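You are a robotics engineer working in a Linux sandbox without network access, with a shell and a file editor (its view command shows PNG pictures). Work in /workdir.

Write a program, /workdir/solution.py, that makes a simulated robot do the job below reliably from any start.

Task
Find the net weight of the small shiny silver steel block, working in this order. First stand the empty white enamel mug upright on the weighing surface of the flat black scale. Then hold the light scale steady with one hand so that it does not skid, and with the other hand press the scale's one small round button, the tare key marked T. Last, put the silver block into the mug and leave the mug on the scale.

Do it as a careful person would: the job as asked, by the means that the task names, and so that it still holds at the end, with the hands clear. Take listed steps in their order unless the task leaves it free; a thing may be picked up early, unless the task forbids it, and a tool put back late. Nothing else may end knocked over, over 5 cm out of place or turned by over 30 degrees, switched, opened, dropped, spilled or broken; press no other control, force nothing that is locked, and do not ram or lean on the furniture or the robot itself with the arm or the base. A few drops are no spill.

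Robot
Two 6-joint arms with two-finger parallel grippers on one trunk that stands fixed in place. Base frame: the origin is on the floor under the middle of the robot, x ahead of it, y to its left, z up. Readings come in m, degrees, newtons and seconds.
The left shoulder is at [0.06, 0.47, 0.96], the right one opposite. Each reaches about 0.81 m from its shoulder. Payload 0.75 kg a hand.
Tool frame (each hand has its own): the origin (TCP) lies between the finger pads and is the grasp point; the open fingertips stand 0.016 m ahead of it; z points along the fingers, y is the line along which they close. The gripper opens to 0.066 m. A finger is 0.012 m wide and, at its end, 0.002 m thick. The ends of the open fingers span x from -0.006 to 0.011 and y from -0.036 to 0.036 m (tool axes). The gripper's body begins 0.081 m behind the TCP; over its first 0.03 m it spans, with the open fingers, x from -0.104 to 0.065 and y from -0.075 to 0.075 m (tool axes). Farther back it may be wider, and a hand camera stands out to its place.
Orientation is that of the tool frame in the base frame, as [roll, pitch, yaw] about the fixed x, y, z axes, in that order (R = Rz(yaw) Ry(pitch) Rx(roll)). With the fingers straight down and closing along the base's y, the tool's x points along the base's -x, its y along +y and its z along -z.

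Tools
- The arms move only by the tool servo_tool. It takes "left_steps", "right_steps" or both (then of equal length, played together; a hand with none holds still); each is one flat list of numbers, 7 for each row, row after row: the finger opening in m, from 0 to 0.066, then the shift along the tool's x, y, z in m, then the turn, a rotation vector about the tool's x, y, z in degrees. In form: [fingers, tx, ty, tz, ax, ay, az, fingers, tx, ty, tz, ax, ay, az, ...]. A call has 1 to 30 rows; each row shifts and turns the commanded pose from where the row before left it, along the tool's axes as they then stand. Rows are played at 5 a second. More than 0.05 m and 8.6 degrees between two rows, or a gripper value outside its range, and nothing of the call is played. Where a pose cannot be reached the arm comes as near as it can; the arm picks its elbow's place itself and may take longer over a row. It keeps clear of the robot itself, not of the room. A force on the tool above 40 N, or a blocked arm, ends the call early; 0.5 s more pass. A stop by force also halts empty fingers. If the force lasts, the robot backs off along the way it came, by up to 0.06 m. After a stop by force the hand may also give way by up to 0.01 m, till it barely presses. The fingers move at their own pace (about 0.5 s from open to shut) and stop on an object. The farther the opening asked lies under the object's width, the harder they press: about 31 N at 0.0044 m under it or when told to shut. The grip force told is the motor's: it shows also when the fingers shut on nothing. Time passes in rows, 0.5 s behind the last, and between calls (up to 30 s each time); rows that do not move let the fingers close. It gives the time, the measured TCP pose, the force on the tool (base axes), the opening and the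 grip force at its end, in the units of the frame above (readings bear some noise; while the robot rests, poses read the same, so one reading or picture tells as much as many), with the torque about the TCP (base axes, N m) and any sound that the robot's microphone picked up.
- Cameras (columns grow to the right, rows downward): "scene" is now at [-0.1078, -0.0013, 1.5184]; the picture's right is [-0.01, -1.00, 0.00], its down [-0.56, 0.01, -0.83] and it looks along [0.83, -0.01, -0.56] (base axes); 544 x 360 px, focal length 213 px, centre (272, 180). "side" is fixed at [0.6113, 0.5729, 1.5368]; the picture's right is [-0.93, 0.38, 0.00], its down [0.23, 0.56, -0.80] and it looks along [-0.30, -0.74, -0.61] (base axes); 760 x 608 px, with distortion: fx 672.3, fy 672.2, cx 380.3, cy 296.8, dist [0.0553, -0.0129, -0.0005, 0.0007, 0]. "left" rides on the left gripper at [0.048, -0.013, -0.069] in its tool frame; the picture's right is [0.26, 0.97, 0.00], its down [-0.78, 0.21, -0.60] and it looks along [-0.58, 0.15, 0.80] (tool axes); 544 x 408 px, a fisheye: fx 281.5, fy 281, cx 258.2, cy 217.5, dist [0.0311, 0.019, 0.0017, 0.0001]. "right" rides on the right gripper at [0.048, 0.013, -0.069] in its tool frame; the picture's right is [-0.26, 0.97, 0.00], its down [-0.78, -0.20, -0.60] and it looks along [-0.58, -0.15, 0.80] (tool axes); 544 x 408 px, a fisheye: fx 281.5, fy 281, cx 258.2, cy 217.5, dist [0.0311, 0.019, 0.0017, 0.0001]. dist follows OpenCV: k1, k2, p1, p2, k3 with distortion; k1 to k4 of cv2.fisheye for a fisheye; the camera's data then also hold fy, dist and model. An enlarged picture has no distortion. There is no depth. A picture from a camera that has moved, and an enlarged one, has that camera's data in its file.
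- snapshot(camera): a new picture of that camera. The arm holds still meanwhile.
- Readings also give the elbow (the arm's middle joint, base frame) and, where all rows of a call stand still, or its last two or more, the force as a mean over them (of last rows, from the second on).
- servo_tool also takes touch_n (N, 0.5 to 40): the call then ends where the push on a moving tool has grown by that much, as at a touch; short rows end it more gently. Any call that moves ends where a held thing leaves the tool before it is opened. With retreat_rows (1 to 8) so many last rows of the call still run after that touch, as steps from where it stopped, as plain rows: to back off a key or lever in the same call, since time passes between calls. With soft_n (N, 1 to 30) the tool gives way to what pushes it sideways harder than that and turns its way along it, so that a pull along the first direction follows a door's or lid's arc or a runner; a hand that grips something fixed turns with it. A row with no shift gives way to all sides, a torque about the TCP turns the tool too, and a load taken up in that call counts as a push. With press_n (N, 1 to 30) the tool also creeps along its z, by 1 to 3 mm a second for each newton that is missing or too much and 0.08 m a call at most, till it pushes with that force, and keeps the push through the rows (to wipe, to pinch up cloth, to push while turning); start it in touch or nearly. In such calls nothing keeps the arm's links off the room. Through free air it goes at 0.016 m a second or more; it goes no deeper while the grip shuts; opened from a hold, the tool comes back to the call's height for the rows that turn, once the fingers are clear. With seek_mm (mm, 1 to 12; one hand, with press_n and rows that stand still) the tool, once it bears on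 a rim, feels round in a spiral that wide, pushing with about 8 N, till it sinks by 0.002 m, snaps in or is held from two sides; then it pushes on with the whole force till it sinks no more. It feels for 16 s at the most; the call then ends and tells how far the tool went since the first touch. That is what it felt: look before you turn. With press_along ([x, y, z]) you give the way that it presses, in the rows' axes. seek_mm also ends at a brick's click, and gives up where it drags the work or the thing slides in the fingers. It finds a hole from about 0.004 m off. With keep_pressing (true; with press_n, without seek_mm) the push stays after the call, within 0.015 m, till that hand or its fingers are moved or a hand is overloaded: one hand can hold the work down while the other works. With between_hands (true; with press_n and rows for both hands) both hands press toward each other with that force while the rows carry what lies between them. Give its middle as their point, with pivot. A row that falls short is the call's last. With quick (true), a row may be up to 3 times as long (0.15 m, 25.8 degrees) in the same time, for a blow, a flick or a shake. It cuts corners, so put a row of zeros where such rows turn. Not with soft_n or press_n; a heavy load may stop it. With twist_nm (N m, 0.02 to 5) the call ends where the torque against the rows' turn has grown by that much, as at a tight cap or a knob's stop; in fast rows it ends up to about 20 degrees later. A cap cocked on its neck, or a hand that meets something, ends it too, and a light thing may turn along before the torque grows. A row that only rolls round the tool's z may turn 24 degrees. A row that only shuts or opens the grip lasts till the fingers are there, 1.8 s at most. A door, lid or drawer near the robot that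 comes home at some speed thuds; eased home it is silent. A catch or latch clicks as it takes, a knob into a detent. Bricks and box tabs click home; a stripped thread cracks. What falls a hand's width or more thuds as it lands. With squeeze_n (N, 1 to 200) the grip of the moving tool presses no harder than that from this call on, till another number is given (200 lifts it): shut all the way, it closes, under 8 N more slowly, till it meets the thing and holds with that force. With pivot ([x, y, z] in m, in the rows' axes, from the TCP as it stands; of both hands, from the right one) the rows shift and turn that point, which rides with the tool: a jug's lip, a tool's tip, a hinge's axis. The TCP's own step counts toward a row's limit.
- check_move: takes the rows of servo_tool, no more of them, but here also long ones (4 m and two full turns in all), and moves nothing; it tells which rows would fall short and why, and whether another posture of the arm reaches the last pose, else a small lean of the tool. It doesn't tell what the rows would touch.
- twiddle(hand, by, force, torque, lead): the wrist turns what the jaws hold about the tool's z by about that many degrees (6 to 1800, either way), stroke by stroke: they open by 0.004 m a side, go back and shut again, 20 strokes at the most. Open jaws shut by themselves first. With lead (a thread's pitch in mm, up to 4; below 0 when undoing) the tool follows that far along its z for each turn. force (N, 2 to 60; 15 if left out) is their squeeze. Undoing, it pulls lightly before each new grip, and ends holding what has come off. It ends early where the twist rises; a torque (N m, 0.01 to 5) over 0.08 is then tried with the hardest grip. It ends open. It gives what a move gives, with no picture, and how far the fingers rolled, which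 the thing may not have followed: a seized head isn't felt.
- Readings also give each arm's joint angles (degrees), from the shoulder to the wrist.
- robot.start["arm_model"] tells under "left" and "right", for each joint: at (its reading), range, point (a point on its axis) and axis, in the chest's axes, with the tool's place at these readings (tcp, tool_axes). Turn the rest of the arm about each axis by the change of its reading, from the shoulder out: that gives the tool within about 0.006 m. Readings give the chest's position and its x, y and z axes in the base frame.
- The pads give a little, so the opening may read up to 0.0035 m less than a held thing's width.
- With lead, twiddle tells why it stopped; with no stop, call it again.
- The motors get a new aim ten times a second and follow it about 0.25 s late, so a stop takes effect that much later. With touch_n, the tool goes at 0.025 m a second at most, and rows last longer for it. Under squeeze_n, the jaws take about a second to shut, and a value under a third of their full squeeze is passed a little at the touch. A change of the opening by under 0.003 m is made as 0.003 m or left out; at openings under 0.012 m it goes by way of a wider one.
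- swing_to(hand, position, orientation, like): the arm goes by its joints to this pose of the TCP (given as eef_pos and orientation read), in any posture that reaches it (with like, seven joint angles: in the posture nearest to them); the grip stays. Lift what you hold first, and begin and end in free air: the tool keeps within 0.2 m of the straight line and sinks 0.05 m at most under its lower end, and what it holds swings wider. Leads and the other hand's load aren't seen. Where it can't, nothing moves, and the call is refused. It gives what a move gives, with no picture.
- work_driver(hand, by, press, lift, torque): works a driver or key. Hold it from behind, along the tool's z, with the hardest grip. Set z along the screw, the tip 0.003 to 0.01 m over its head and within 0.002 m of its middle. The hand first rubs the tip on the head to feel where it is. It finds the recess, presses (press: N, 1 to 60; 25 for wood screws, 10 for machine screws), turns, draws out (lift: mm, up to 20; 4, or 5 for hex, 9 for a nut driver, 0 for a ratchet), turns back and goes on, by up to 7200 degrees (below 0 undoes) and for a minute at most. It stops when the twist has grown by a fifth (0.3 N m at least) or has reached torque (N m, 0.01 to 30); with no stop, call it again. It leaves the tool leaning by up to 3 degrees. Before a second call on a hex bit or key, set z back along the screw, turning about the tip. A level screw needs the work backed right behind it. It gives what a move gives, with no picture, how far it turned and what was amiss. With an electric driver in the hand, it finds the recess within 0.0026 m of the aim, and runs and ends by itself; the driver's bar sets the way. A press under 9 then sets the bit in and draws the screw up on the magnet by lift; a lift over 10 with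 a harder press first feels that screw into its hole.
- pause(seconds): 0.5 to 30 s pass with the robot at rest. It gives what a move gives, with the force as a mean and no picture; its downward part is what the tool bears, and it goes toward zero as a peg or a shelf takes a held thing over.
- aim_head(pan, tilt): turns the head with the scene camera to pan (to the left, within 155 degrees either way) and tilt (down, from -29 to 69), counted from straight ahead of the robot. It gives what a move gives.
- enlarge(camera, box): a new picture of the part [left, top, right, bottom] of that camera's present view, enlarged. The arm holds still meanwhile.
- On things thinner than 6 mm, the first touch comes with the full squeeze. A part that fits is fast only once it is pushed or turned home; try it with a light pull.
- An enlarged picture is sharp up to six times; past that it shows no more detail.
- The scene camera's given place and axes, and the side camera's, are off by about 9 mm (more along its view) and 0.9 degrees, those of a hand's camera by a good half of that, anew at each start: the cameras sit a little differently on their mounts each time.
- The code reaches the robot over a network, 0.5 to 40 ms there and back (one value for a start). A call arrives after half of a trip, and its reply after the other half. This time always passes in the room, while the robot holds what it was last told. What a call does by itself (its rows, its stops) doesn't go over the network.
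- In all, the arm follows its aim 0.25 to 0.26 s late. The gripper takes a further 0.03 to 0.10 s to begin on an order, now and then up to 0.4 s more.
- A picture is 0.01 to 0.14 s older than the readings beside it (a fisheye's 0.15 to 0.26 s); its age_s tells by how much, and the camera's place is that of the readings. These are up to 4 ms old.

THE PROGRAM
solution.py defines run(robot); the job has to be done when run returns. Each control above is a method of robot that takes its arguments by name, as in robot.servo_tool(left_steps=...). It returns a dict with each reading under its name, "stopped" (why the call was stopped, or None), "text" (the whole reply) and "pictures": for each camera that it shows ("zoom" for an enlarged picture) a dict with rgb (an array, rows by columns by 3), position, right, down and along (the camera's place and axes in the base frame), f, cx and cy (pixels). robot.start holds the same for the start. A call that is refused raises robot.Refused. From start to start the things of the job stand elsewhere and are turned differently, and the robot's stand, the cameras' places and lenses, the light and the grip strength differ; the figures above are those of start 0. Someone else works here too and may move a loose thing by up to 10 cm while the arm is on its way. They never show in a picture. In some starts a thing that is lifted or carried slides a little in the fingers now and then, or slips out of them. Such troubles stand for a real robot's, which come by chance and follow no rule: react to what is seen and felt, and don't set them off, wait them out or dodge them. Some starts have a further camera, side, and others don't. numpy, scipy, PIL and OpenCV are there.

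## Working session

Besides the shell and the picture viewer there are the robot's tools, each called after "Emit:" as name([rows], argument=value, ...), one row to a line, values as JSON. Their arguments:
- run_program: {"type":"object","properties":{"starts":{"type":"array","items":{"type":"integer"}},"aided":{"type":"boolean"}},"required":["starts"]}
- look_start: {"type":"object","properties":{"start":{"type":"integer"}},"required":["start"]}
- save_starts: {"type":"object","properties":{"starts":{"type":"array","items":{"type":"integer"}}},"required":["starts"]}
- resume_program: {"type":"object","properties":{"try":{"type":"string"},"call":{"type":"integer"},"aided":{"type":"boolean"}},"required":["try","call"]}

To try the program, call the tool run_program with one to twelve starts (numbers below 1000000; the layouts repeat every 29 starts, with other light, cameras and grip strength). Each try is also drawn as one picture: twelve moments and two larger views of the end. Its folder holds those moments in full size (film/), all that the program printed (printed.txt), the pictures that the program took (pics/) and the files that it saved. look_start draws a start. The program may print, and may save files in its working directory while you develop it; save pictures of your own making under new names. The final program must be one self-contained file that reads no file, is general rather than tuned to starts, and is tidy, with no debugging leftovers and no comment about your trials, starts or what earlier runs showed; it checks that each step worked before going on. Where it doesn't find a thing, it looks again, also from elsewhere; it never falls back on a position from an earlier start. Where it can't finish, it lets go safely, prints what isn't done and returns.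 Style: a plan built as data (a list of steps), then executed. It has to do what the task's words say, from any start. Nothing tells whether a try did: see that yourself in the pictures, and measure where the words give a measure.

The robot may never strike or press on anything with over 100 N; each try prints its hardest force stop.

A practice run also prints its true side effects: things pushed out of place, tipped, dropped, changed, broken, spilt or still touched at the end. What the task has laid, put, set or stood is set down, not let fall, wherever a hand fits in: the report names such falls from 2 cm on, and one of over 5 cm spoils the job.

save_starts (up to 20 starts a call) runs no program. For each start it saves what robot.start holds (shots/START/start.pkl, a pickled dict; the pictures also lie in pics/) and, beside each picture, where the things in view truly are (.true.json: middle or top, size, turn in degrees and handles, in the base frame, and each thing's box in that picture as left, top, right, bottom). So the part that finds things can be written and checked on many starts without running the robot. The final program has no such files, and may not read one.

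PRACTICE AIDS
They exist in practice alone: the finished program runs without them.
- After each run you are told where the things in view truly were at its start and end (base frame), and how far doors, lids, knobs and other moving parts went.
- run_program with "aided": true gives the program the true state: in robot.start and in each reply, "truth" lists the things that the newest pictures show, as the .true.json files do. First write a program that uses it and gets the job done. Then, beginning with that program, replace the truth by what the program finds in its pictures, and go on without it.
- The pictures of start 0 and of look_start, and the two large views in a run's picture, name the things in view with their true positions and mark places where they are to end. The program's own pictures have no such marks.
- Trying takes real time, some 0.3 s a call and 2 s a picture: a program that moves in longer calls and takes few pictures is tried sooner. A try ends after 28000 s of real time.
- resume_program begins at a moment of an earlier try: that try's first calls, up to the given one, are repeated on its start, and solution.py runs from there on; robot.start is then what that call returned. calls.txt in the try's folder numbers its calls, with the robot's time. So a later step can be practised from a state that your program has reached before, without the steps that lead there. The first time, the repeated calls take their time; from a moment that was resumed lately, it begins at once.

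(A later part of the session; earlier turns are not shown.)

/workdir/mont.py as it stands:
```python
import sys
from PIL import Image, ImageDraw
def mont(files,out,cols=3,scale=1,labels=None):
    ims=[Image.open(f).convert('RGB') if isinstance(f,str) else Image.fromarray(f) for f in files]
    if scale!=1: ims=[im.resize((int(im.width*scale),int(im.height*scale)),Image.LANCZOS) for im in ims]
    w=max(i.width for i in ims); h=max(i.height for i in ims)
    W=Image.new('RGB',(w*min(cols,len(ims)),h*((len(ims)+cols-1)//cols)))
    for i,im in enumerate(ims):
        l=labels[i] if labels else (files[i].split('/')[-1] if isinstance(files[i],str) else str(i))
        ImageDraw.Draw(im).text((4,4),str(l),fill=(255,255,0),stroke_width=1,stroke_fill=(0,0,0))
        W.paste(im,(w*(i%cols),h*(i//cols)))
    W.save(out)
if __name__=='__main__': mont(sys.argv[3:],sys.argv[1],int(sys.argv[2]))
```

Emit:
run_program(starts=[1048,1050,1052,1056,1057,1059], aided=true)

```text
start 1048: the program ran to its end; ended at 982 s after 621 calls; force stops 0; side effects: none; picture: runs/047_start1048/film.png
truly, at the start (base frame, m): enamel mug middle [0.407, -0.09, 0.94], turned 138.0 degrees; parts scale pan top [0.472, 0.112, 0.918], turned -173.0 degrees; parts scale middle [0.47, 0.13, 0.909], turned -173.0 degrees; hydraulic shop press middle [-2.18, -0.52, 0.765], turned 90.0 degrees; parts scale tare button middle [0.405, 0.209, 0.919], slid to -0.0 (shut 0.0, open 0.002); steel spacer block middle [0.339, 0.158, 0.907], turned 97.0 degrees; tinned lug on a board middle [0.4, -0.42, 0.911], turned -90.0 degrees; wire splice with sleeve middle [0.4, -0.6, 0.907], turned 100.0 degrees; dial gauge plunger middle [0.55, -0.34, 1.054], slid to -0.0 (shut 0.0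, open 0.03); solder spool middle [0.5, -0.453, 0.914], turned -90.0 degrees; dial gauge stand middle [0.563, -0.34, 0.995], turned -90.0 degrees; finishing rag middle [0.533, 0.314, 0.902], its own corners [[0.613, 0.278, 0.901], [0.609, 0.278, 0.903], [0.46, 0.281, 0.901], [0.457, 0.284, 0.901]], 55% lying open; tapper spindle middle [0.46, -0.86, 1.06], slid to 0.0 (shut 0.0, open 0.012)
truly, at the end (base frame, m): enamel mug middle [0.469, 0.128, 0.958], turned 114.0 degrees; parts scale pan top [0.472, 0.113, 0.918], turned -173.0 degrees; parts scale middle [0.47, 0.13, 0.909], turned -173.0 degrees; hydraulic shop press middle [-2.18, -0.52, 0.765], turned 90.0 degrees; parts scale tare button middle [0.405, 0.209, 0.919], slid to -0.0 (shut 0.0, open 0.002); steel spacer block middle [0.468, 0.104, 0.929], turned -119.0 degrees; powder coated bracket middle [0.34, 0.5, 0.917], turned 100.0 degrees; tinned lug on a board middle [0.4, -0.42, 0.911], turned -90.0 degrees; gummed carburetor middle [0.42, 0.6, 0.926], turned 105.0 degrees; wire splice with sleeve middle [0.4, -0.6, 0.907], turned 100.0 degrees; dial gauge plunger middle [0.55, -0.34, 1.054], slid to -0.0 (shut 0.0, open 0.03); solder spool middle [0.5, -0.453, 0.914], turned -90.0 degrees; dial gauge stand middle [0.563, -0.34, 0.995], turned -90.0 degrees; finishing rag middle [0.533, 0.314, 0.902], its own corners [[0.613, 0.278, 0.901], [0.609, 0.278, 0.903], [0.46, 0.281, 0.901], [0.457, 0.284, 0.901]], 55% lying open
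truly, parts that move: parts scale tare button slides from 0 (shut) to 2 (open) mm: -0 at the start, -0 to 1.1 on the way, -0 at the end; dial gauge plunger slides from 0 (shut) to 30 (open) mm: -0 at the start, -0 to -0 on the way, -0 at the end; tapper spindle slides from 0 (shut) to 12 (open) mm: 0 at the start, 0 to 0 on the way, 0 at the end; paint shaker switch turns from 0 (shut) to 50 (open) degrees: -0 at the start, -0 to -0 on the way, -0 at the end; paint shaker cradle turns from -40 (shut) to 40 (open) degrees: -40 at the start, -40 to -40 on the way, -40 at the end; tape drawer slides from 0 (shut) to 328 (open) mm: 0 at the start, 0 to 0 on the way, 0 at the end; screwdriver drawer slides from 0 (shut) to 328 (open) mm: -0 at the start, -0 to -0 on the way, -0 at the end; soldering station dial turns from 0 (shut) to 200 (open) degrees: 0 at the start, 0 to 0 on the way, 0 at the end
Trying to stand the mug on the scale: the mug is not where it was
Trying to put the block into the mug: dev drop
Trying to put the block into the mug: the block is not where it was
Trying to put the block into the mug: the block is not where it was
Trying to put the block into the mug: the block is not where it was
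Trying to put the block into the mug: the block is not where it was
Trying to put the block into the mug: the block was not found
Trying to put the block into the mug: the block was not found
Trying to put the block into the mug: the block was not found
Trying to put the block into the mug: the block was not found
Trying to put the block into the mug: the block was not found
Trying to put the block into the mug: the block was not found
Trying to put the block into the mug: the block was not found
Not done: put the block into the mug

start 1050: the program ran to its end; ended at 898 s after 617 calls; force stops 0; side effects: none; picture: runs/047_start1050/film.png
truly, at the start (base frame, m): enamel mug middle [0.42, 0.021, 0.94], turned 148.0 degrees; parts scale pan top [0.534, 0.258, 0.918], turned -2.0 degrees; parts scale middle [0.533, 0.24, 0.909], turned -2.0 degrees; hydraulic shop press middle [-2.18, -0.37, 0.765], turned 90.0 degrees; parts scale tare button middle [0.586, 0.152, 0.919], slid to -0.0 (shut 0.0, open 0.002); steel spacer block middle [0.303, 0.291, 0.907], turned 59.0 degrees; wire splice with sleeve middle [0.4, -0.45, 0.907], turned 100.0 degrees; tapper spindle middle [0.46, -0.71, 1.06], slid to 0.0 (shut 0.0, open 0.012); tinned lug on a board middle [0.4, -0.27, 0.911], turned -90.0 degrees; tapper crank middle [0.46, -0.769, 1.151], turned to 0.0 degrees (shut 0.0, open 4320.0); solder spool middle [0.5, -0.303, 0.914], turned -90.0 degrees; dial gauge plunger middle [0.55, -0.19, 1.054], slid to -0.0 (shut 0.0, open 0.03); marker drawer middle [0.476, -0.548, 0.765], slid to 0.0 (shut 0.0, open 0.328); dial gauge stand middle [0.563, -0.19, 0.995], turned -90.0 degrees; finishing rag middle [0.533, 0.464, 0.902], its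 own corners [[0.613, 0.428, 0.901], [0.609, 0.428, 0.903], [0.46, 0.431, 0.901], [0.457, 0.434, 0.901]], 55% lying open; paint shaker switch middle [0.654, 0.21, 0.929], turned to -0.0 degrees (shut 0.0, open 50.0)
truly, at the end (base frame, m): enamel mug middle [0.534, 0.28, 0.958], turned 45.0 degrees; parts scale pan top [0.534, 0.258, 0.918], turned -2.0 degrees; parts scale middle [0.533, 0.24, 0.909], turned -2.0 degrees; hydraulic shop press middle [-2.18, -0.37, 0.765], turned 90.0 degrees; parts scale tare button middle [0.586, 0.152, 0.919], slid to -0.0 (shut 0.0, open 0.002); steel spacer block middle [0.533, 0.266, 0.929], turned -152.0 degrees; wire splice with sleeve middle [0.4, -0.45, 0.907], turned 100.0 degrees; powder coated bracket middle [0.34, 0.65, 0.917], turned 100.0 degrees; tapper spindle middle [0.46, -0.71, 1.06], slid to 0.0 (shut 0.0, open 0.012); tinned lug on a board middle [0.4, -0.27, 0.911], turned -90.0 degrees; tapper crank middle [0.46, -0.769, 1.151], turned to 0.0 degrees (shut 0.0, open 4320.0); finishing rag middle [0.533, 0.464, 0.902], its own corners [[0.613, 0.428, 0.901], [0.609, 0.428, 0.903], [0.46, 0.431, 0.901], [0.457, 0.434, 0.901]], 55% lying open; solder spool middle [0.5, -0.303, 0.914], turned -90.0 degrees; gummed carburetor middle [0.42, 0.75, 0.926], turned 105.0 degrees; dial gauge plunger middle [0.55, -0.19, 1.054], slid to -0.0 (shut 0.0, open 0.03)
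truly, parts that move: parts scale tare button slides from 0 (shut) to 2 (open) mm: -0 at the start, -0 to 1.6 on the way, -0 at the end; tapper spindle slides from 0 (shut) to 12 (open) mm: 0 at the start, 0 to 0 on the way, 0 at the end; tapper crank turns from 0 (shut) to 4320 (open) degrees: 0 at the start, 0 to 0 on the way, 0 at the end; dial gauge plunger slides from 0 (shut) to 30 (open) mm: -0 at the start, -0 to -0 on the way, -0 at the end; marker drawer slides from 0 (shut) to 328 (open) mm: 0 at the start, 0 to 0 on the way, 0 at the end; paint shaker switch turns from 0 (shut) to 50 (open) degrees: -0 at the start, -0 to -0 on the way, -0 at the end; paint shaker cradle turns from -40 (shut) to 40 (open) degrees: -40 at the start, -40 to -40 on the way, -40 at the end; tape drawer slides from 0 (shut) to 328 (open) mm: 0 at the start, 0 to 0 on the way, 0 at the end
Trying to put the block into the mug: dev drop
Trying to put the block into the mug: dev drop
Trying to put the block into the mug: the left hand can't get a view of its work
Trying to put the block into the mug: the block is not where it was
Trying to put the block into the mug: dev drop
Trying to put the block into the mug: the block is not where it was
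Trying to put the block into the mug: the block is not where it was
Trying to put the block into the mug: the block is not where it was
Trying to put the block into the mug: the block was not found
Trying to put the block into the mug: the block was not found
Trying to put the block into the mug: the block was not found
Trying to put the block into the mug: the block was not found
Not done: put the block into the mug

start 1052: the program ran to its end; ended at 388 s after 253 calls; force stops 0; side effects: none; picture: runs/047_start1052/film.png
truly, at the start (base frame, m): enamel mug middle [0.405, -0.138, 0.94], turned -168.0 degrees; parts scale pan top [0.495, 0.119, 0.918], turned 116.0 degrees; parts scale middle [0.511, 0.127, 0.909], turned 116.0 degrees; hydraulic shop press middle [-2.18, -0.52, 0.765], turned 90.0 degrees; parts scale tare button middle [0.564, 0.214, 0.919], slid to -0.0 (shut 0.0, open 0.002); steel spacer block middle [0.297, 0.106, 0.907], turned 81.0 degrees; finishing rag middle [0.533, 0.314, 0.902], its own corners [[0.613, 0.278, 0.901], [0.609, 0.278, 0.903], [0.46, 0.281, 0.901], [0.457, 0.284, 0.901]], 55% lying open; dial gauge plunger middle [0.55, -0.34, 1.054], slid to -0.0 (shut 0.0, open 0.03); powder coated bracket middle [0.34, 0.5, 0.917], turned 100.0 degrees; tinned lug on a board middle [0.4, -0.42, 0.911], turned -90.0 degrees; dial gauge stand middle [0.563, -0.34, 0.995], turned -90.0 degrees; tape drawer middle [0.476, 0.252, 0.765], slid to 0.0 (shut 0.0, open 0.328); soldering iron lead middle [0.624, -0.194, 0.906]
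truly, at the end (base frame, m): enamel mug middle [0.494, 0.13, 0.958], turned 141.0 degrees; parts scale pan top [0.497, 0.122, 0.918], turned 117.0 degrees; parts scale middle [0.514, 0.13, 0.909], turned 117.0 degrees; hydraulic shop press middle [-2.18, -0.52, 0.765], turned 90.0 degrees; parts scale tare button middle [0.566, 0.218, 0.919], slid to -0.0 (shut 0.0, open 0.002); steel spacer block middle [0.446, 0.088, 0.925], turned 71.0 degrees; powder coated bracket middle [0.34, 0.5, 0.917], turned 100.0 degrees; tinned lug on a board middle [0.4, -0.42, 0.911], turned -90.0 degrees; gummed carburetor middle [0.42, 0.6, 0.926], turned 105.0 degrees; wire splice with sleeve middle [0.4, -0.6, 0.907], turned 100.0 degrees; dial gauge plunger middle [0.55, -0.34, 1.054], slid to -0.0 (shut 0.0, open 0.03); solder spool middle [0.5, -0.453, 0.914], turned -90.0 degrees; dial gauge stand middle [0.563, -0.34, 0.995], turned -90.0 degrees; finishing rag middle [0.533, 0.314, 0.902], its own corners [[0.613, 0.278, 0.901], [0.609, 0.278, 0.903], [0.46, 0.281, 0.901], [0.457, 0.284, 0.901]], 55% lying open
truly, parts that move: parts scale tare button slides from 0 (shut) to 2 (open) mm: -0 at the start, -0 to 2 on the way, -0 at the end; dial gauge plunger slides from 0 (shut) to 30 (open) mm: -0 at the start, -0 to -0 on the way, -0 at the end; tape drawer slides from 0 (shut) to 328 (open) mm: 0 at the start, 0 to 0 on the way, 0 at the end; paint shaker switch turns from 0 (shut) to 50 (open) degrees: -0 at the start, -0 to -0 on the way, -0 at the end; paint shaker cradle turns from -40 (shut) to 40 (open) degrees: -40 at the start, -40 to -40 on the way, -40 at the end; screwdriver drawer slides from 0 (shut) to 328 (open) mm: -0 at the start, -0 to -0 on the way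, -0 at the end; soldering station dial turns from 0 (shut) to 200 (open) degrees: 0 at the start, 0 to 0 on the way, 0 at the end; ultrasonic cleaner switch turns from 0 (shut) to 50 (open) degrees: -0 at the start, -0 to -0 on the way, -0 at the end
Trying to put the block into the mug: dev drop
Trying to put the block into the mug: dev drop
Trying to put the block into the mug: dev drop
Done; the display shows a net weight of 140 g.

start 1056: the program ran to its end; ended at 467 s after 298 calls; force stops 0; side effects: none; picture: runs/047_start1056/film.png
truly, at the start (base frame, m): enamel mug middle [0.331, -0.121, 0.94], turned 159.0 degrees; parts scale pan top [0.501, 0.093, 0.918], turned 90.0 degrees; parts scale middle [0.519, 0.093, 0.909], turned 90.0 degrees; parts scale tare button middle [0.605, 0.148, 0.919], slid to -0.0 (shut 0.0, open 0.002); steel spacer block middle [0.363, 0.148, 0.907], turned -140.0 degrees; tinned lug on a board middle [0.4, -0.47, 0.911], turned -90.0 degrees; dial gauge plunger middle [0.55, -0.39, 1.054], slid to -0.0 (shut 0.0, open 0.03); solder spool middle [0.5, -0.503, 0.914], turned -90.0 degrees; wire splice with sleeve middle [0.4, -0.65, 0.907], turned 100.0 degrees; dial gauge stand middle [0.563, -0.39, 0.995], turned -90.0 degrees; powder coated bracket middle [0.34, 0.45, 0.917], turned 100.0 degrees; finishing rag middle [0.533, 0.264, 0.902], its own corners [[0.613, 0.228, 0.901], [0.609, 0.228, 0.903], [0.46, 0.231, 0.901], [0.457, 0.234, 0.901]], 55% lying open; tape drawer middle [0.476, 0.202, 0.765], slid to 0.0 (shut 0.0, open 0.328); gummed carburetor middle [0.42, 0.55, 0.926], turned 105.0 degrees
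truly, at the end (base frame, m): enamel mug middle [0.493, 0.077, 0.958], turned -161.0 degrees; parts scale pan top [0.501, 0.093, 0.918], turned 90.0 degrees; parts scale middle [0.519, 0.093, 0.909], turned 90.0 degrees; hydraulic shop press middle [-2.18, -0.57, 0.765], turned 90.0 degrees; parts scale tare button middle [0.605, 0.148, 0.919], slid to -0.0 (shut 0.0, open 0.002); steel spacer block middle [0.52, 0.084, 0.942], turned 7.0 degrees; powder coated bracket middle [0.34, 0.45, 0.917], turned 100.0 degrees; tinned lug on a board middle [0.4, -0.47, 0.911], turned -90.0 degrees; gummed carburetor middle [0.42, 0.55, 0.926], turned 105.0 degrees; dial gauge plunger middle [0.55, -0.39, 1.054], slid to -0.0 (shut 0.0, open 0.03); wire splice with sleeve middle [0.4, -0.65, 0.907], turned 100.0 degrees; solder spool middle [0.5, -0.503, 0.914], turned -90.0 degrees; dial gauge stand middle [0.563, -0.39, 0.995], turned -90.0 degrees; finishing rag middle [0.533, 0.264, 0.902], its own corners [[0.613, 0.228, 0.901], [0.609, 0.228, 0.903], [0.46, 0.231, 0.901], [0.457, 0.234, 0.901]], 55% lying open; rusty coat hook middle [0.4, 0.8, 0.919], turned 110.0 degrees
truly, parts that move: parts scale tare button slides from 0 (shut) to 2 (open) mm: -0 at the start, -0 to 1.2 on the way, -0 at the end; dial gauge plunger slides from 0 (shut) to 30 (open) mm: -0 at the start, -0 to -0 on the way, -0 at the end; tape drawer slides from 0 (shut) to 328 (open) mm: 0 at the start, 0 to 0 on the way, 0 at the end; paint shaker switch turns from 0 (shut) to 50 (open) degrees: -0 at the start, -0 to -0 on the way, -0 at the end; ultrasonic cleaner switch turns from 0 (shut) to 50 (open) degrees: -0 at the start, -0 to -0 on the way, -0 at the end; paint shaker cradle turns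 from -40 (shut) to 40 (open) degrees: -40 at the start, -40 to -40 on the way, -40 at the end; screwdriver drawer slides from 0 (shut) to 328 (open) mm: -0 at the start, -0 to -0 on the way, -0 at the end; soldering station dial turns from 0 (shut) to 200 (open) degrees: 0 at the start, 0 to 0 on the way, 0 at the end
Trying to put the block into the mug: dev drop
Trying to put the block into the mug: dev drop
Trying to put the block into the mug: dev drop
Trying to put the block into the mug: the block is not where it was
Trying to put the block into the mug: dev drop
Trying to put the block into the mug: the block is not where it was
Done; the display shows a net weight of 140 g.

start 1057: the program ran to its end; ended at 933 s after 597 calls; force stops 0; side effects: spacer on the floor; spacer was dropped, not set down; picture: runs/047_start1057/film.png
truly, at the start (base frame, m): enamel mug middle [0.43, -0.133, 0.94], turned -178.0 degrees; parts scale pan top [0.359, 0.103, 0.918], turned 90.0 degrees; parts scale middle [0.377, 0.103, 0.909], turned 90.0 degrees; parts scale tare button middle [0.463, 0.158, 0.919], slid to -0.0 (shut 0.0, open 0.002); steel spacer block middle [0.314, -0.052, 0.907], turned 19.0 degrees; finishing rag middle [0.533, 0.264, 0.902], its own corners [[0.613, 0.228, 0.901], [0.609, 0.228, 0.903], [0.46, 0.231, 0.901], [0.457, 0.234, 0.901]], 55% lying open; dial gauge plunger middle [0.55, -0.39, 1.054], slid to -0.0 (shut 0.0, open 0.03); powder coated bracket middle [0.34, 0.45, 0.917], turned 100.0 degrees
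truly, at the end (base frame, m): enamel mug middle [0.337, 0.097, 0.958], turned -167.0 degrees; parts scale pan top [0.359, 0.103, 0.918], turned 90.0 degrees; parts scale middle [0.377, 0.103, 0.909], turned 90.0 degrees; hydraulic shop press middle [-2.18, -0.57, 0.765], turned 90.0 degrees; parts scale tare button middle [0.463, 0.158, 0.919], slid to -0.0 (shut 0.0, open 0.002); steel spacer block middle [0.303, -0.12, 0.007], turned -79.0 degrees; powder coated bracket middle [0.34, 0.45, 0.917], turned 100.0 degrees; tinned lug on a board middle [0.4, -0.47, 0.911], turned -90.0 degrees; gummed carburetor middle [0.42, 0.55, 0.926], turned 105.0 degrees; dial gauge plunger middle [0.55, -0.39, 1.054], slid to -0.0 (shut 0.0, open 0.03); wire splice with sleeve middle [0.4, -0.65, 0.907], turned 100.0 degrees; solder spool middle [0.5, -0.503, 0.914], turned -90.0 degrees; dial gauge stand middle [0.563, -0.39, 0.995], turned -90.0 degrees; finishing rag middle [0.533, 0.264, 0.902], its own corners [[0.613, 0.228, 0.901], [0.609, 0.228, 0.903], [0.46, 0.231, 0.901], [0.457, 0.234, 0.901]], 55% lying open; rusty coat hook middle [0.4, 0.8, 0.919], turned 110.0 degrees
truly, parts that move: parts scale tare button slides from 0 (shut) to 2 (open) mm: -0 at the start, -0 to 1.2 on the way, -0 at the end; dial gauge plunger slides from 0 (shut) to 30 (open) mm: -0 at the start, -0 to -0 on the way, -0 at the end; paint shaker switch turns from 0 (shut) to 50 (open) degrees: -0 at the start, -0 to -0 on the way, -0 at the end; tape drawer slides from 0 (shut) to 328 (open) mm: 0 at the start, 0 to 0 on the way, 0 at the end; screwdriver drawer slides from 0 (shut) to 328 (open) mm: -0 at the start, -0 to -0 on the way, -0 at the end; soldering station dial turns from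 0 (shut) to 200 (open) degrees: 0 at the start, 0 to 0 on the way, 0 at the end; paint shaker cradle turns from -40 (shut) to 40 (open) degrees: -40 at the start, -40 to -40 on the way, -40 at the end; ultrasonic cleaner switch turns from 0 (shut) to 50 (open) degrees: -0 at the start, -0 to -0 on the way, -0 at the end
Trying to put the block into the mug: dev drop
Trying to put the block into the mug: dev drop
Trying to put the block into the mug: the block was not found
Trying to put the block into the mug: the block was not found
Trying to put the block into the mug: the block was not found
Trying to put the block into the mug: the block was not found
Trying to put the block into the mug: the block was not found
Trying to put the block into the mug: the left hand can't get a view of its work
Trying to put the block into the mug: the block was not found
Trying to put the block into the mug: the block was not found
Trying to put the block into the mug: the block was not found
Trying to put the block into the mug: the block was not found
Not done: put the block into the mug

start 1059: the program ran to its end; ended at 229 s after 165 calls; force stops 0; side effects: none; picture: runs/047_start1059/film.png
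truly, at the start (base frame, m): enamel mug middle [0.51, -0.097, 0.94], turned 64.0 degrees; parts scale pan top [0.531, 0.194, 0.918], turned -56.0 degrees; parts scale middle [0.516, 0.184, 0.909], turned -56.0 degrees; parts scale tare button middle [0.476, 0.09, 0.919], slid to -0.0 (shut 0.0, open 0.002); steel spacer block middle [0.474, 0.013, 0.907], turned 140.0 degrees; tinned lug on a board middle [0.5, -0.37, 0.911], turned -90.0 degrees; dial gauge plunger middle [0.65, -0.29, 1.054], slid to -0.0 (shut 0.0, open 0.03)
truly, at the end (base frame, m): enamel mug middle [0.541, 0.196, 0.958], turned 27.0 degrees; parts scale pan top [0.531, 0.194, 0.918], turned -56.0 degrees; parts scale middle [0.516, 0.184, 0.909], turned -56.0 degrees; hydraulic shop press middle [-2.08, -0.47, 0.765], turned 90.0 degrees; parts scale tare button middle [0.476, 0.09, 0.919], slid to -0.0 (shut 0.0, open 0.002); steel spacer block middle [0.499, 0.124, 0.925], turned 116.0 degrees; powder coated bracket middle [0.44, 0.55, 0.917], turned 100.0 degrees; wire splice with sleeve middle [0.5, -0.55, 0.907], turned 100.0 degrees; tinned lug on a board middle [0.5, -0.37, 0.911], turned -90.0 degrees; gummed carburetor middle [0.52, 0.65, 0.926], turned 105.0 degrees; solder spool middle [0.6, -0.403, 0.914], turned -90.0 degrees
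truly, parts that move: parts scale tare button slides from 0 (shut) to 2 (open) mm: -0 at the start, -0 to 1.5 on the way, -0 at the end; dial gauge plunger slides from 0 (shut) to 30 (open) mm: -0 at the start, -0 to -0 on the way, -0 at the end; paint shaker switch turns from 0 (shut) to 50 (open) degrees: -0 at the start, -0 to -0 on the way, -0 at the end; screwdriver drawer slides from 0 (shut) to 328 (open) mm: 0 at the start, 0 to 0 on the way, 0 at the end; soldering station dial turns from 0 (shut) to 200 (open) degrees: 0 at the start, 0 to 0 on the way, 0 at the end; tape drawer slides from 0 (shut) to 328 (open) mm: 0 at the start, 0 to 0 on the way, 0 at the end; ultrasonic cleaner switch turns from 0 (shut) to 50 (open) degrees: -0 at the start, -0 to -0 on the way, -0 at the end; paint shaker cradle turns from -40 (shut) to 40 (open) degrees: -40 at the start, -40 to -40 on the way, -40 at the end
Trying to put the block into the mug: dev drop
Done; the display shows a net weight of 140 g.
```

```bash
cd /workdir && grep -h DROP runs/047_*/notes.txt | cut -c1-170; for s in 1059 1052 1048 1050; do d=runs/047_start$s; n=$(grep DROP $d/notes.txt | tail -n 1 | awk '{print $1}'); echo == $s; ./nv $d $n $((n+45)) | grep -vE "nudge|lean|DROP" | cut -c1-150 | head -24; done
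```

```text
279 291.6 DROP row 25/27 [ 463.6  124.8 1069.4] ([0.468, 0.104, 0.929], 0) mug [0.469, 0.128, 0.958] 0
179 189.1 DROP row 7/22 [ 328.7  279.4 1070.1] ([0.312, 0.291, 0.907], 0) mug [0.514, 0.284, 0.958] 0
222 243.7 DROP row 12/20 [ 416.5  278.3 1072.8] ([0.421, 0.266, 0.907], 0) mug [0.514, 0.284, 0.958] 0
349 365.0 DROP row 14/16 [ 513.   276.3 1071.1] ([0.556, 0.289, 0.929], 0) mug [0.558, 0.304, 0.958] 0
227 247.4 DROP row 6/25 [ 314.8  117.2 1067.8] ([0.346, 0.081, 0.907], 180) mug [0.485, 0.125, 0.958] 0
271 306.6 DROP row 21/25 [ 465.3  117.  1058.4] ([0.344, 0.01, 0.907], 0) mug [0.494, 0.13, 0.958] 0
315 363.1 DROP row 11/14 [ 459.7   99.1 1069.7] ([0.446, 0.088, 0.925], 0) mug [0.494, 0.13, 0.958] 0
177 188.8 DROP row 15/23 [ 421.4  123.4 1062.4] ([0.382, 0.126, 0.915], 90) mug [0.483, 0.081, 0.958] 0
233 249.1 DROP row 9/16 [ 421.4  119.3 1072.5] ([0.345, 0.152, 0.907], 180) mug [0.483, 0.081, 0.958] 0
276 301.9 DROP row 2/11 [ 335.7  153.5 1020.1] ([0.347, 0.146, 0.907], 180) mug [0.483, 0.081, 0.958] 0
351 407.2 DROP row 12/12 [ 484.9   93.6 1070.6] ([0.52, 0.084, 0.942], 90) mug [0.493, 0.077, 0.958] 0
192 199.3 DROP row 7/10 [ 332.2   18.1 1056. ] ([0.318, -0.004, 0.915], 90) mug [0.337, 0.097, 0.958] 0
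245 262.9 DROP row 6/9 [ 312.3   -7.6 1055.3] ([0.303, -0.12, 0.007], 180) mug [0.337, 0.097, 0.958] 0
198 208.9 DROP row 9/11 [ 503.3  167.1 1054.3] ([0.499, 0.124, 0.925], 0) mug [0.541, 0.196, 0.958] 0
== 1059
198 208.9 SETBACK dev drop
204 214.6 locate scale 0.86 155/180 sd 2.0
205 214.6 locate mug 0.99 87/88 sd 2.7
206 214.6 locate block 0.82 36/44 sd 2.9
206 214.6 SURVEY scale [3.7 9.8 0. ] 0.3 mug [ 3.8 10. -0.2] 0.0 block [ 119.3 -484. -17.6] -10.1 end 13.9
207 214.6 READ weigh 140 scale [516. 184. 918.]
209 220.7 travel l[t20 r-123 s0.560] [ 508.2 227.4 1077.2] sag [-0.6 2.5 -7.1] rot [-0.3 0.1 0.4]
212 221.7 locate scale 0.98 195/180 sd 0.4
213 221.7 locate mug 1.00 82/88 sd 0.4
213 221.7 MEASURE l mug ok scale [-0.3 2. -1.2] 0.7 mug [1. 4.2 0.3] 0.0 block [ 115.3 -491.8 -18.8] -10.1
214 221.7 locate block None
215 221.7 locate block None
216 221.7 locate block None
220 229.1 END
== 1052
315 363.1 SETBACK dev drop
321 369.4 locate scale 0.86 155/180 sd 1.7
322 369.4 locate mug 0.98 86/88 sd 2.5
323 369.4 locate block 0.70 31/44 sd 1.3
324 369.4 locate block 0.68 23/34 sd 3.3
325 369.4 locate block None
325 369.4 SURVEY scale [15.3 6.4 0. ] -0.9 mug [17.5 7.2 -0.4] -3.0 end 15.7
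328 375.7 travel l[t20 r-8 s0.567] [ 560.6 206.4 1043.9] sag [ 2.9 1.7 -3.7] rot [0.3 0.4 0.2]
331 376.7 locate scale 1.00 101/180 sd 0.6
331 376.7 MEASURE l scale ok scale [-0.7 2.2 -0.4] -1.1 mug [ 1.6 3. -0.9] -3.0
331 376.7 READ weigh 140 scale [514. 130. 918.]
333 383.4 travel l[t19 r-154 s0.562] [ 477.7 146.5 1085.8] sag [ 5.1 -2.1 -28.7] rot [0.1 0. 0.2]
336 384.4 locate scale 1.00 189/180 sd 0.3
337 384.4 locate mug 1.00 84/88 sd 0.5
337 384.4 MEASURE l mug ok scale [ 0.9 -0.6 -1.5] -1.1 mug [-0.1 1.3 0.8] -3.0
338 384.4 locate block None
339 384.4 locate block None
340 384.4 locate block None
341 387.8 END
== 1048
279 291.6 SETBACK dev drop
285 297.5 locate scale 0.85 153/180 sd 1.1
286 297.5 locate mug 1.00 88/88 sd 2.4
287 297.5 locate block 0.73 32/44 sd 3.2
288 297.5 locate block 0.71 24/34 sd 3.3
289 297.5 locate block None
289 297.5 SURVEY scale [ 10.8 -14.8 0. ] -0.9 mug [ 11.3 -13.6 -0.3] -6.0 end 15.0
290 297.5 READ weigh 140 scale [470. 130. 918.]
292 305.0 travel l[t19 r-158 s0.563] [ 457.8 120.2 1088. ] sag [ 3.2 2.7 -11.3] rot [ 0.4 0.4 -0.1]
295 306.1 locate scale 1.00 133/180 sd 0.5
296 306.1 locate mug 1.00 77/88 sd 0.5
296 306.1 MEASURE l mug ok scale [ 3.8 3.5 -5.8] -0.1 mug [ 2.4 4.3 -4.1] -6.0
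297 306.1 locate block 0.86 31/44 sd 0.8
299 309.1 travel l[t20 r-130 s0.528] [ 452.9 167. 1052.2] sag [ 2.6 -3.2 -19.8] rot [-0.2 0.3 -0.6]
302 310.1 locate scale 1.00 146/180 sd 0.3
302 310.1 MEASURE l scale ok scale [ 1.9 4.1 -7.4] -0.4 mug [ 0.5 4.9 -5.7] 0.0 block [ 71. -40.3 -10.6] -60.6
304 315.9 travel l[t29 r-56 s0.554] [ 418.4 78.5 1080.7] sag [ 2.9 -3.5 -26.5] rot [1.1 0.4 0. ]
307 316.9 locate scale 1.00 89/180 sd 0.4
308 316.9 locate block None
308 316.9 MEASURE l block FAILED scale [ 1.9 4.1 -7.4] -0.4 mug [ 0.5 4.9 -5.7] 0.0 block [ 71. -40.3 -10.6] -60.6
308 316.9 SETBACK the block is not where it was
314 323.1 locate scale 0.85 153/180 sd 1.1
315 323.1 locate mug 1.00 88/88 sd 2.4
316 323.1 locate block 0.77 34/44 sd 1.3
== 1050
349 365.0 SETBACK dev drop
355 370.3 locate scale 0.84 151/180 sd 1.7
356 370.3 locate mug 1.00 88/88 sd 2.8
357 370.3 locate block 0.70 31/44 sd 2.6
358 370.3 locate block 0.68 23/34 sd 3.2
359 370.3 locate block 0.81 21/26 sd 3.3
359 370.3 SURVEY scale [ 4. -11.2 0. ] 1.0 mug [ 7.1 -8.1 -0.5] 94.0 block [ 176.8 -557.4 3.6] 30.8 end 13.4
361 377.5 travel l[t20 r-120 s0.556] [ 521.1 238.9 1055.3] sag [ 3.5 0.7 -22.2] rot [ 0.3 0.6 -0.1]
364 378.5 locate scale 0.89 156/180 sd 0.4
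364 378.5 MEASURE l scale ok scale [-0.6 0.6 -4.8] 1.3 mug [ 2.5 3.6 -5.3] 94.0 block [ 172.1 -545.6 -1.2] 30.8
366 381.4 travel l[t19 r-132 s0.533] [ 519.8 319.4 1079.5] sag [ 4.2 -0.6 -16.9] rot [-0. -0. 0.2]
369 382.4 locate scale 0.98 128/180 sd 0.6
370 382.4 locate mug 1.00 86/88 sd 0.5
370 382.4 MEASURE l mug ok scale [ 0.7 -0.9 -4.3] 1.2 mug [ 0.7 1.4 -2.7] 94.0 block [ 173.5 -547.1 -0.7] 30.8
370 382.4 plan pick mug 0.1 goal t0 grip t0
372 386.8 travel l[t0 r-87 s0.552] [ 511.2 310.1 1034.3] sag [ 3.1 0.1 -20.5] rot [ 0.7 0.7 -0.4]
375 387.9 locate scale 1.00 41/180 sd 1.2
376 387.9 locate mug 1.00 71/88 sd 0.1
376 387.9 MEASURE l mug ok scale [ 0.7 -0.9 -4.3] 1.2 mug [ 1.6 1.2 -2.2] 1.0 block [ 173.5 -547.1 -0.7] 30.8
377 389.4 grip l (0.044,) w 0.0441 0.0 sag [ 2.2 0.4 -20.6]
382 394.6 grip l (0,) w 0.0029 31.9 sag [ 0.2 1.8 -4.5]
386 396.9 locate scale 0.93 122/180 sd 0.8
386 396.9 READ place scale head 0.93 122 off 2
387 396.9 locate scale 0.93 122/180 sd 0.8
```

```bash
cd /workdir && for s in 1059 1052; do ls runs/047_start$s/pics/*.png | tail -n 5; done; python mont.py /tmp/m.png 2 $(ls runs/047_start1059/pics/*zoom.png | tail -n 1) $(ls runs/047_start1059/pics/*left.png | tail -n 1) $(ls runs/047_start1052/pics/*zoom.png | tail -n 2 | head -n 1) $(ls runs/047_start1052/pics/*left.png | tail -n 1)
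```

```text
runs/047_start1059/pics/169_zoom.png
runs/047_start1059/pics/179_scene.png
runs/047_start1059/pics/184_zoom.png
runs/047_start1059/pics/185_zoom.png
runs/047_start1059/pics/190_left.png
runs/047_start1052/pics/274_scene.png
runs/047_start1052/pics/279_zoom.png
runs/047_start1052/pics/280_zoom.png
runs/047_start1052/pics/284_left.png
runs/047_start1052/pics/289_left.png
```

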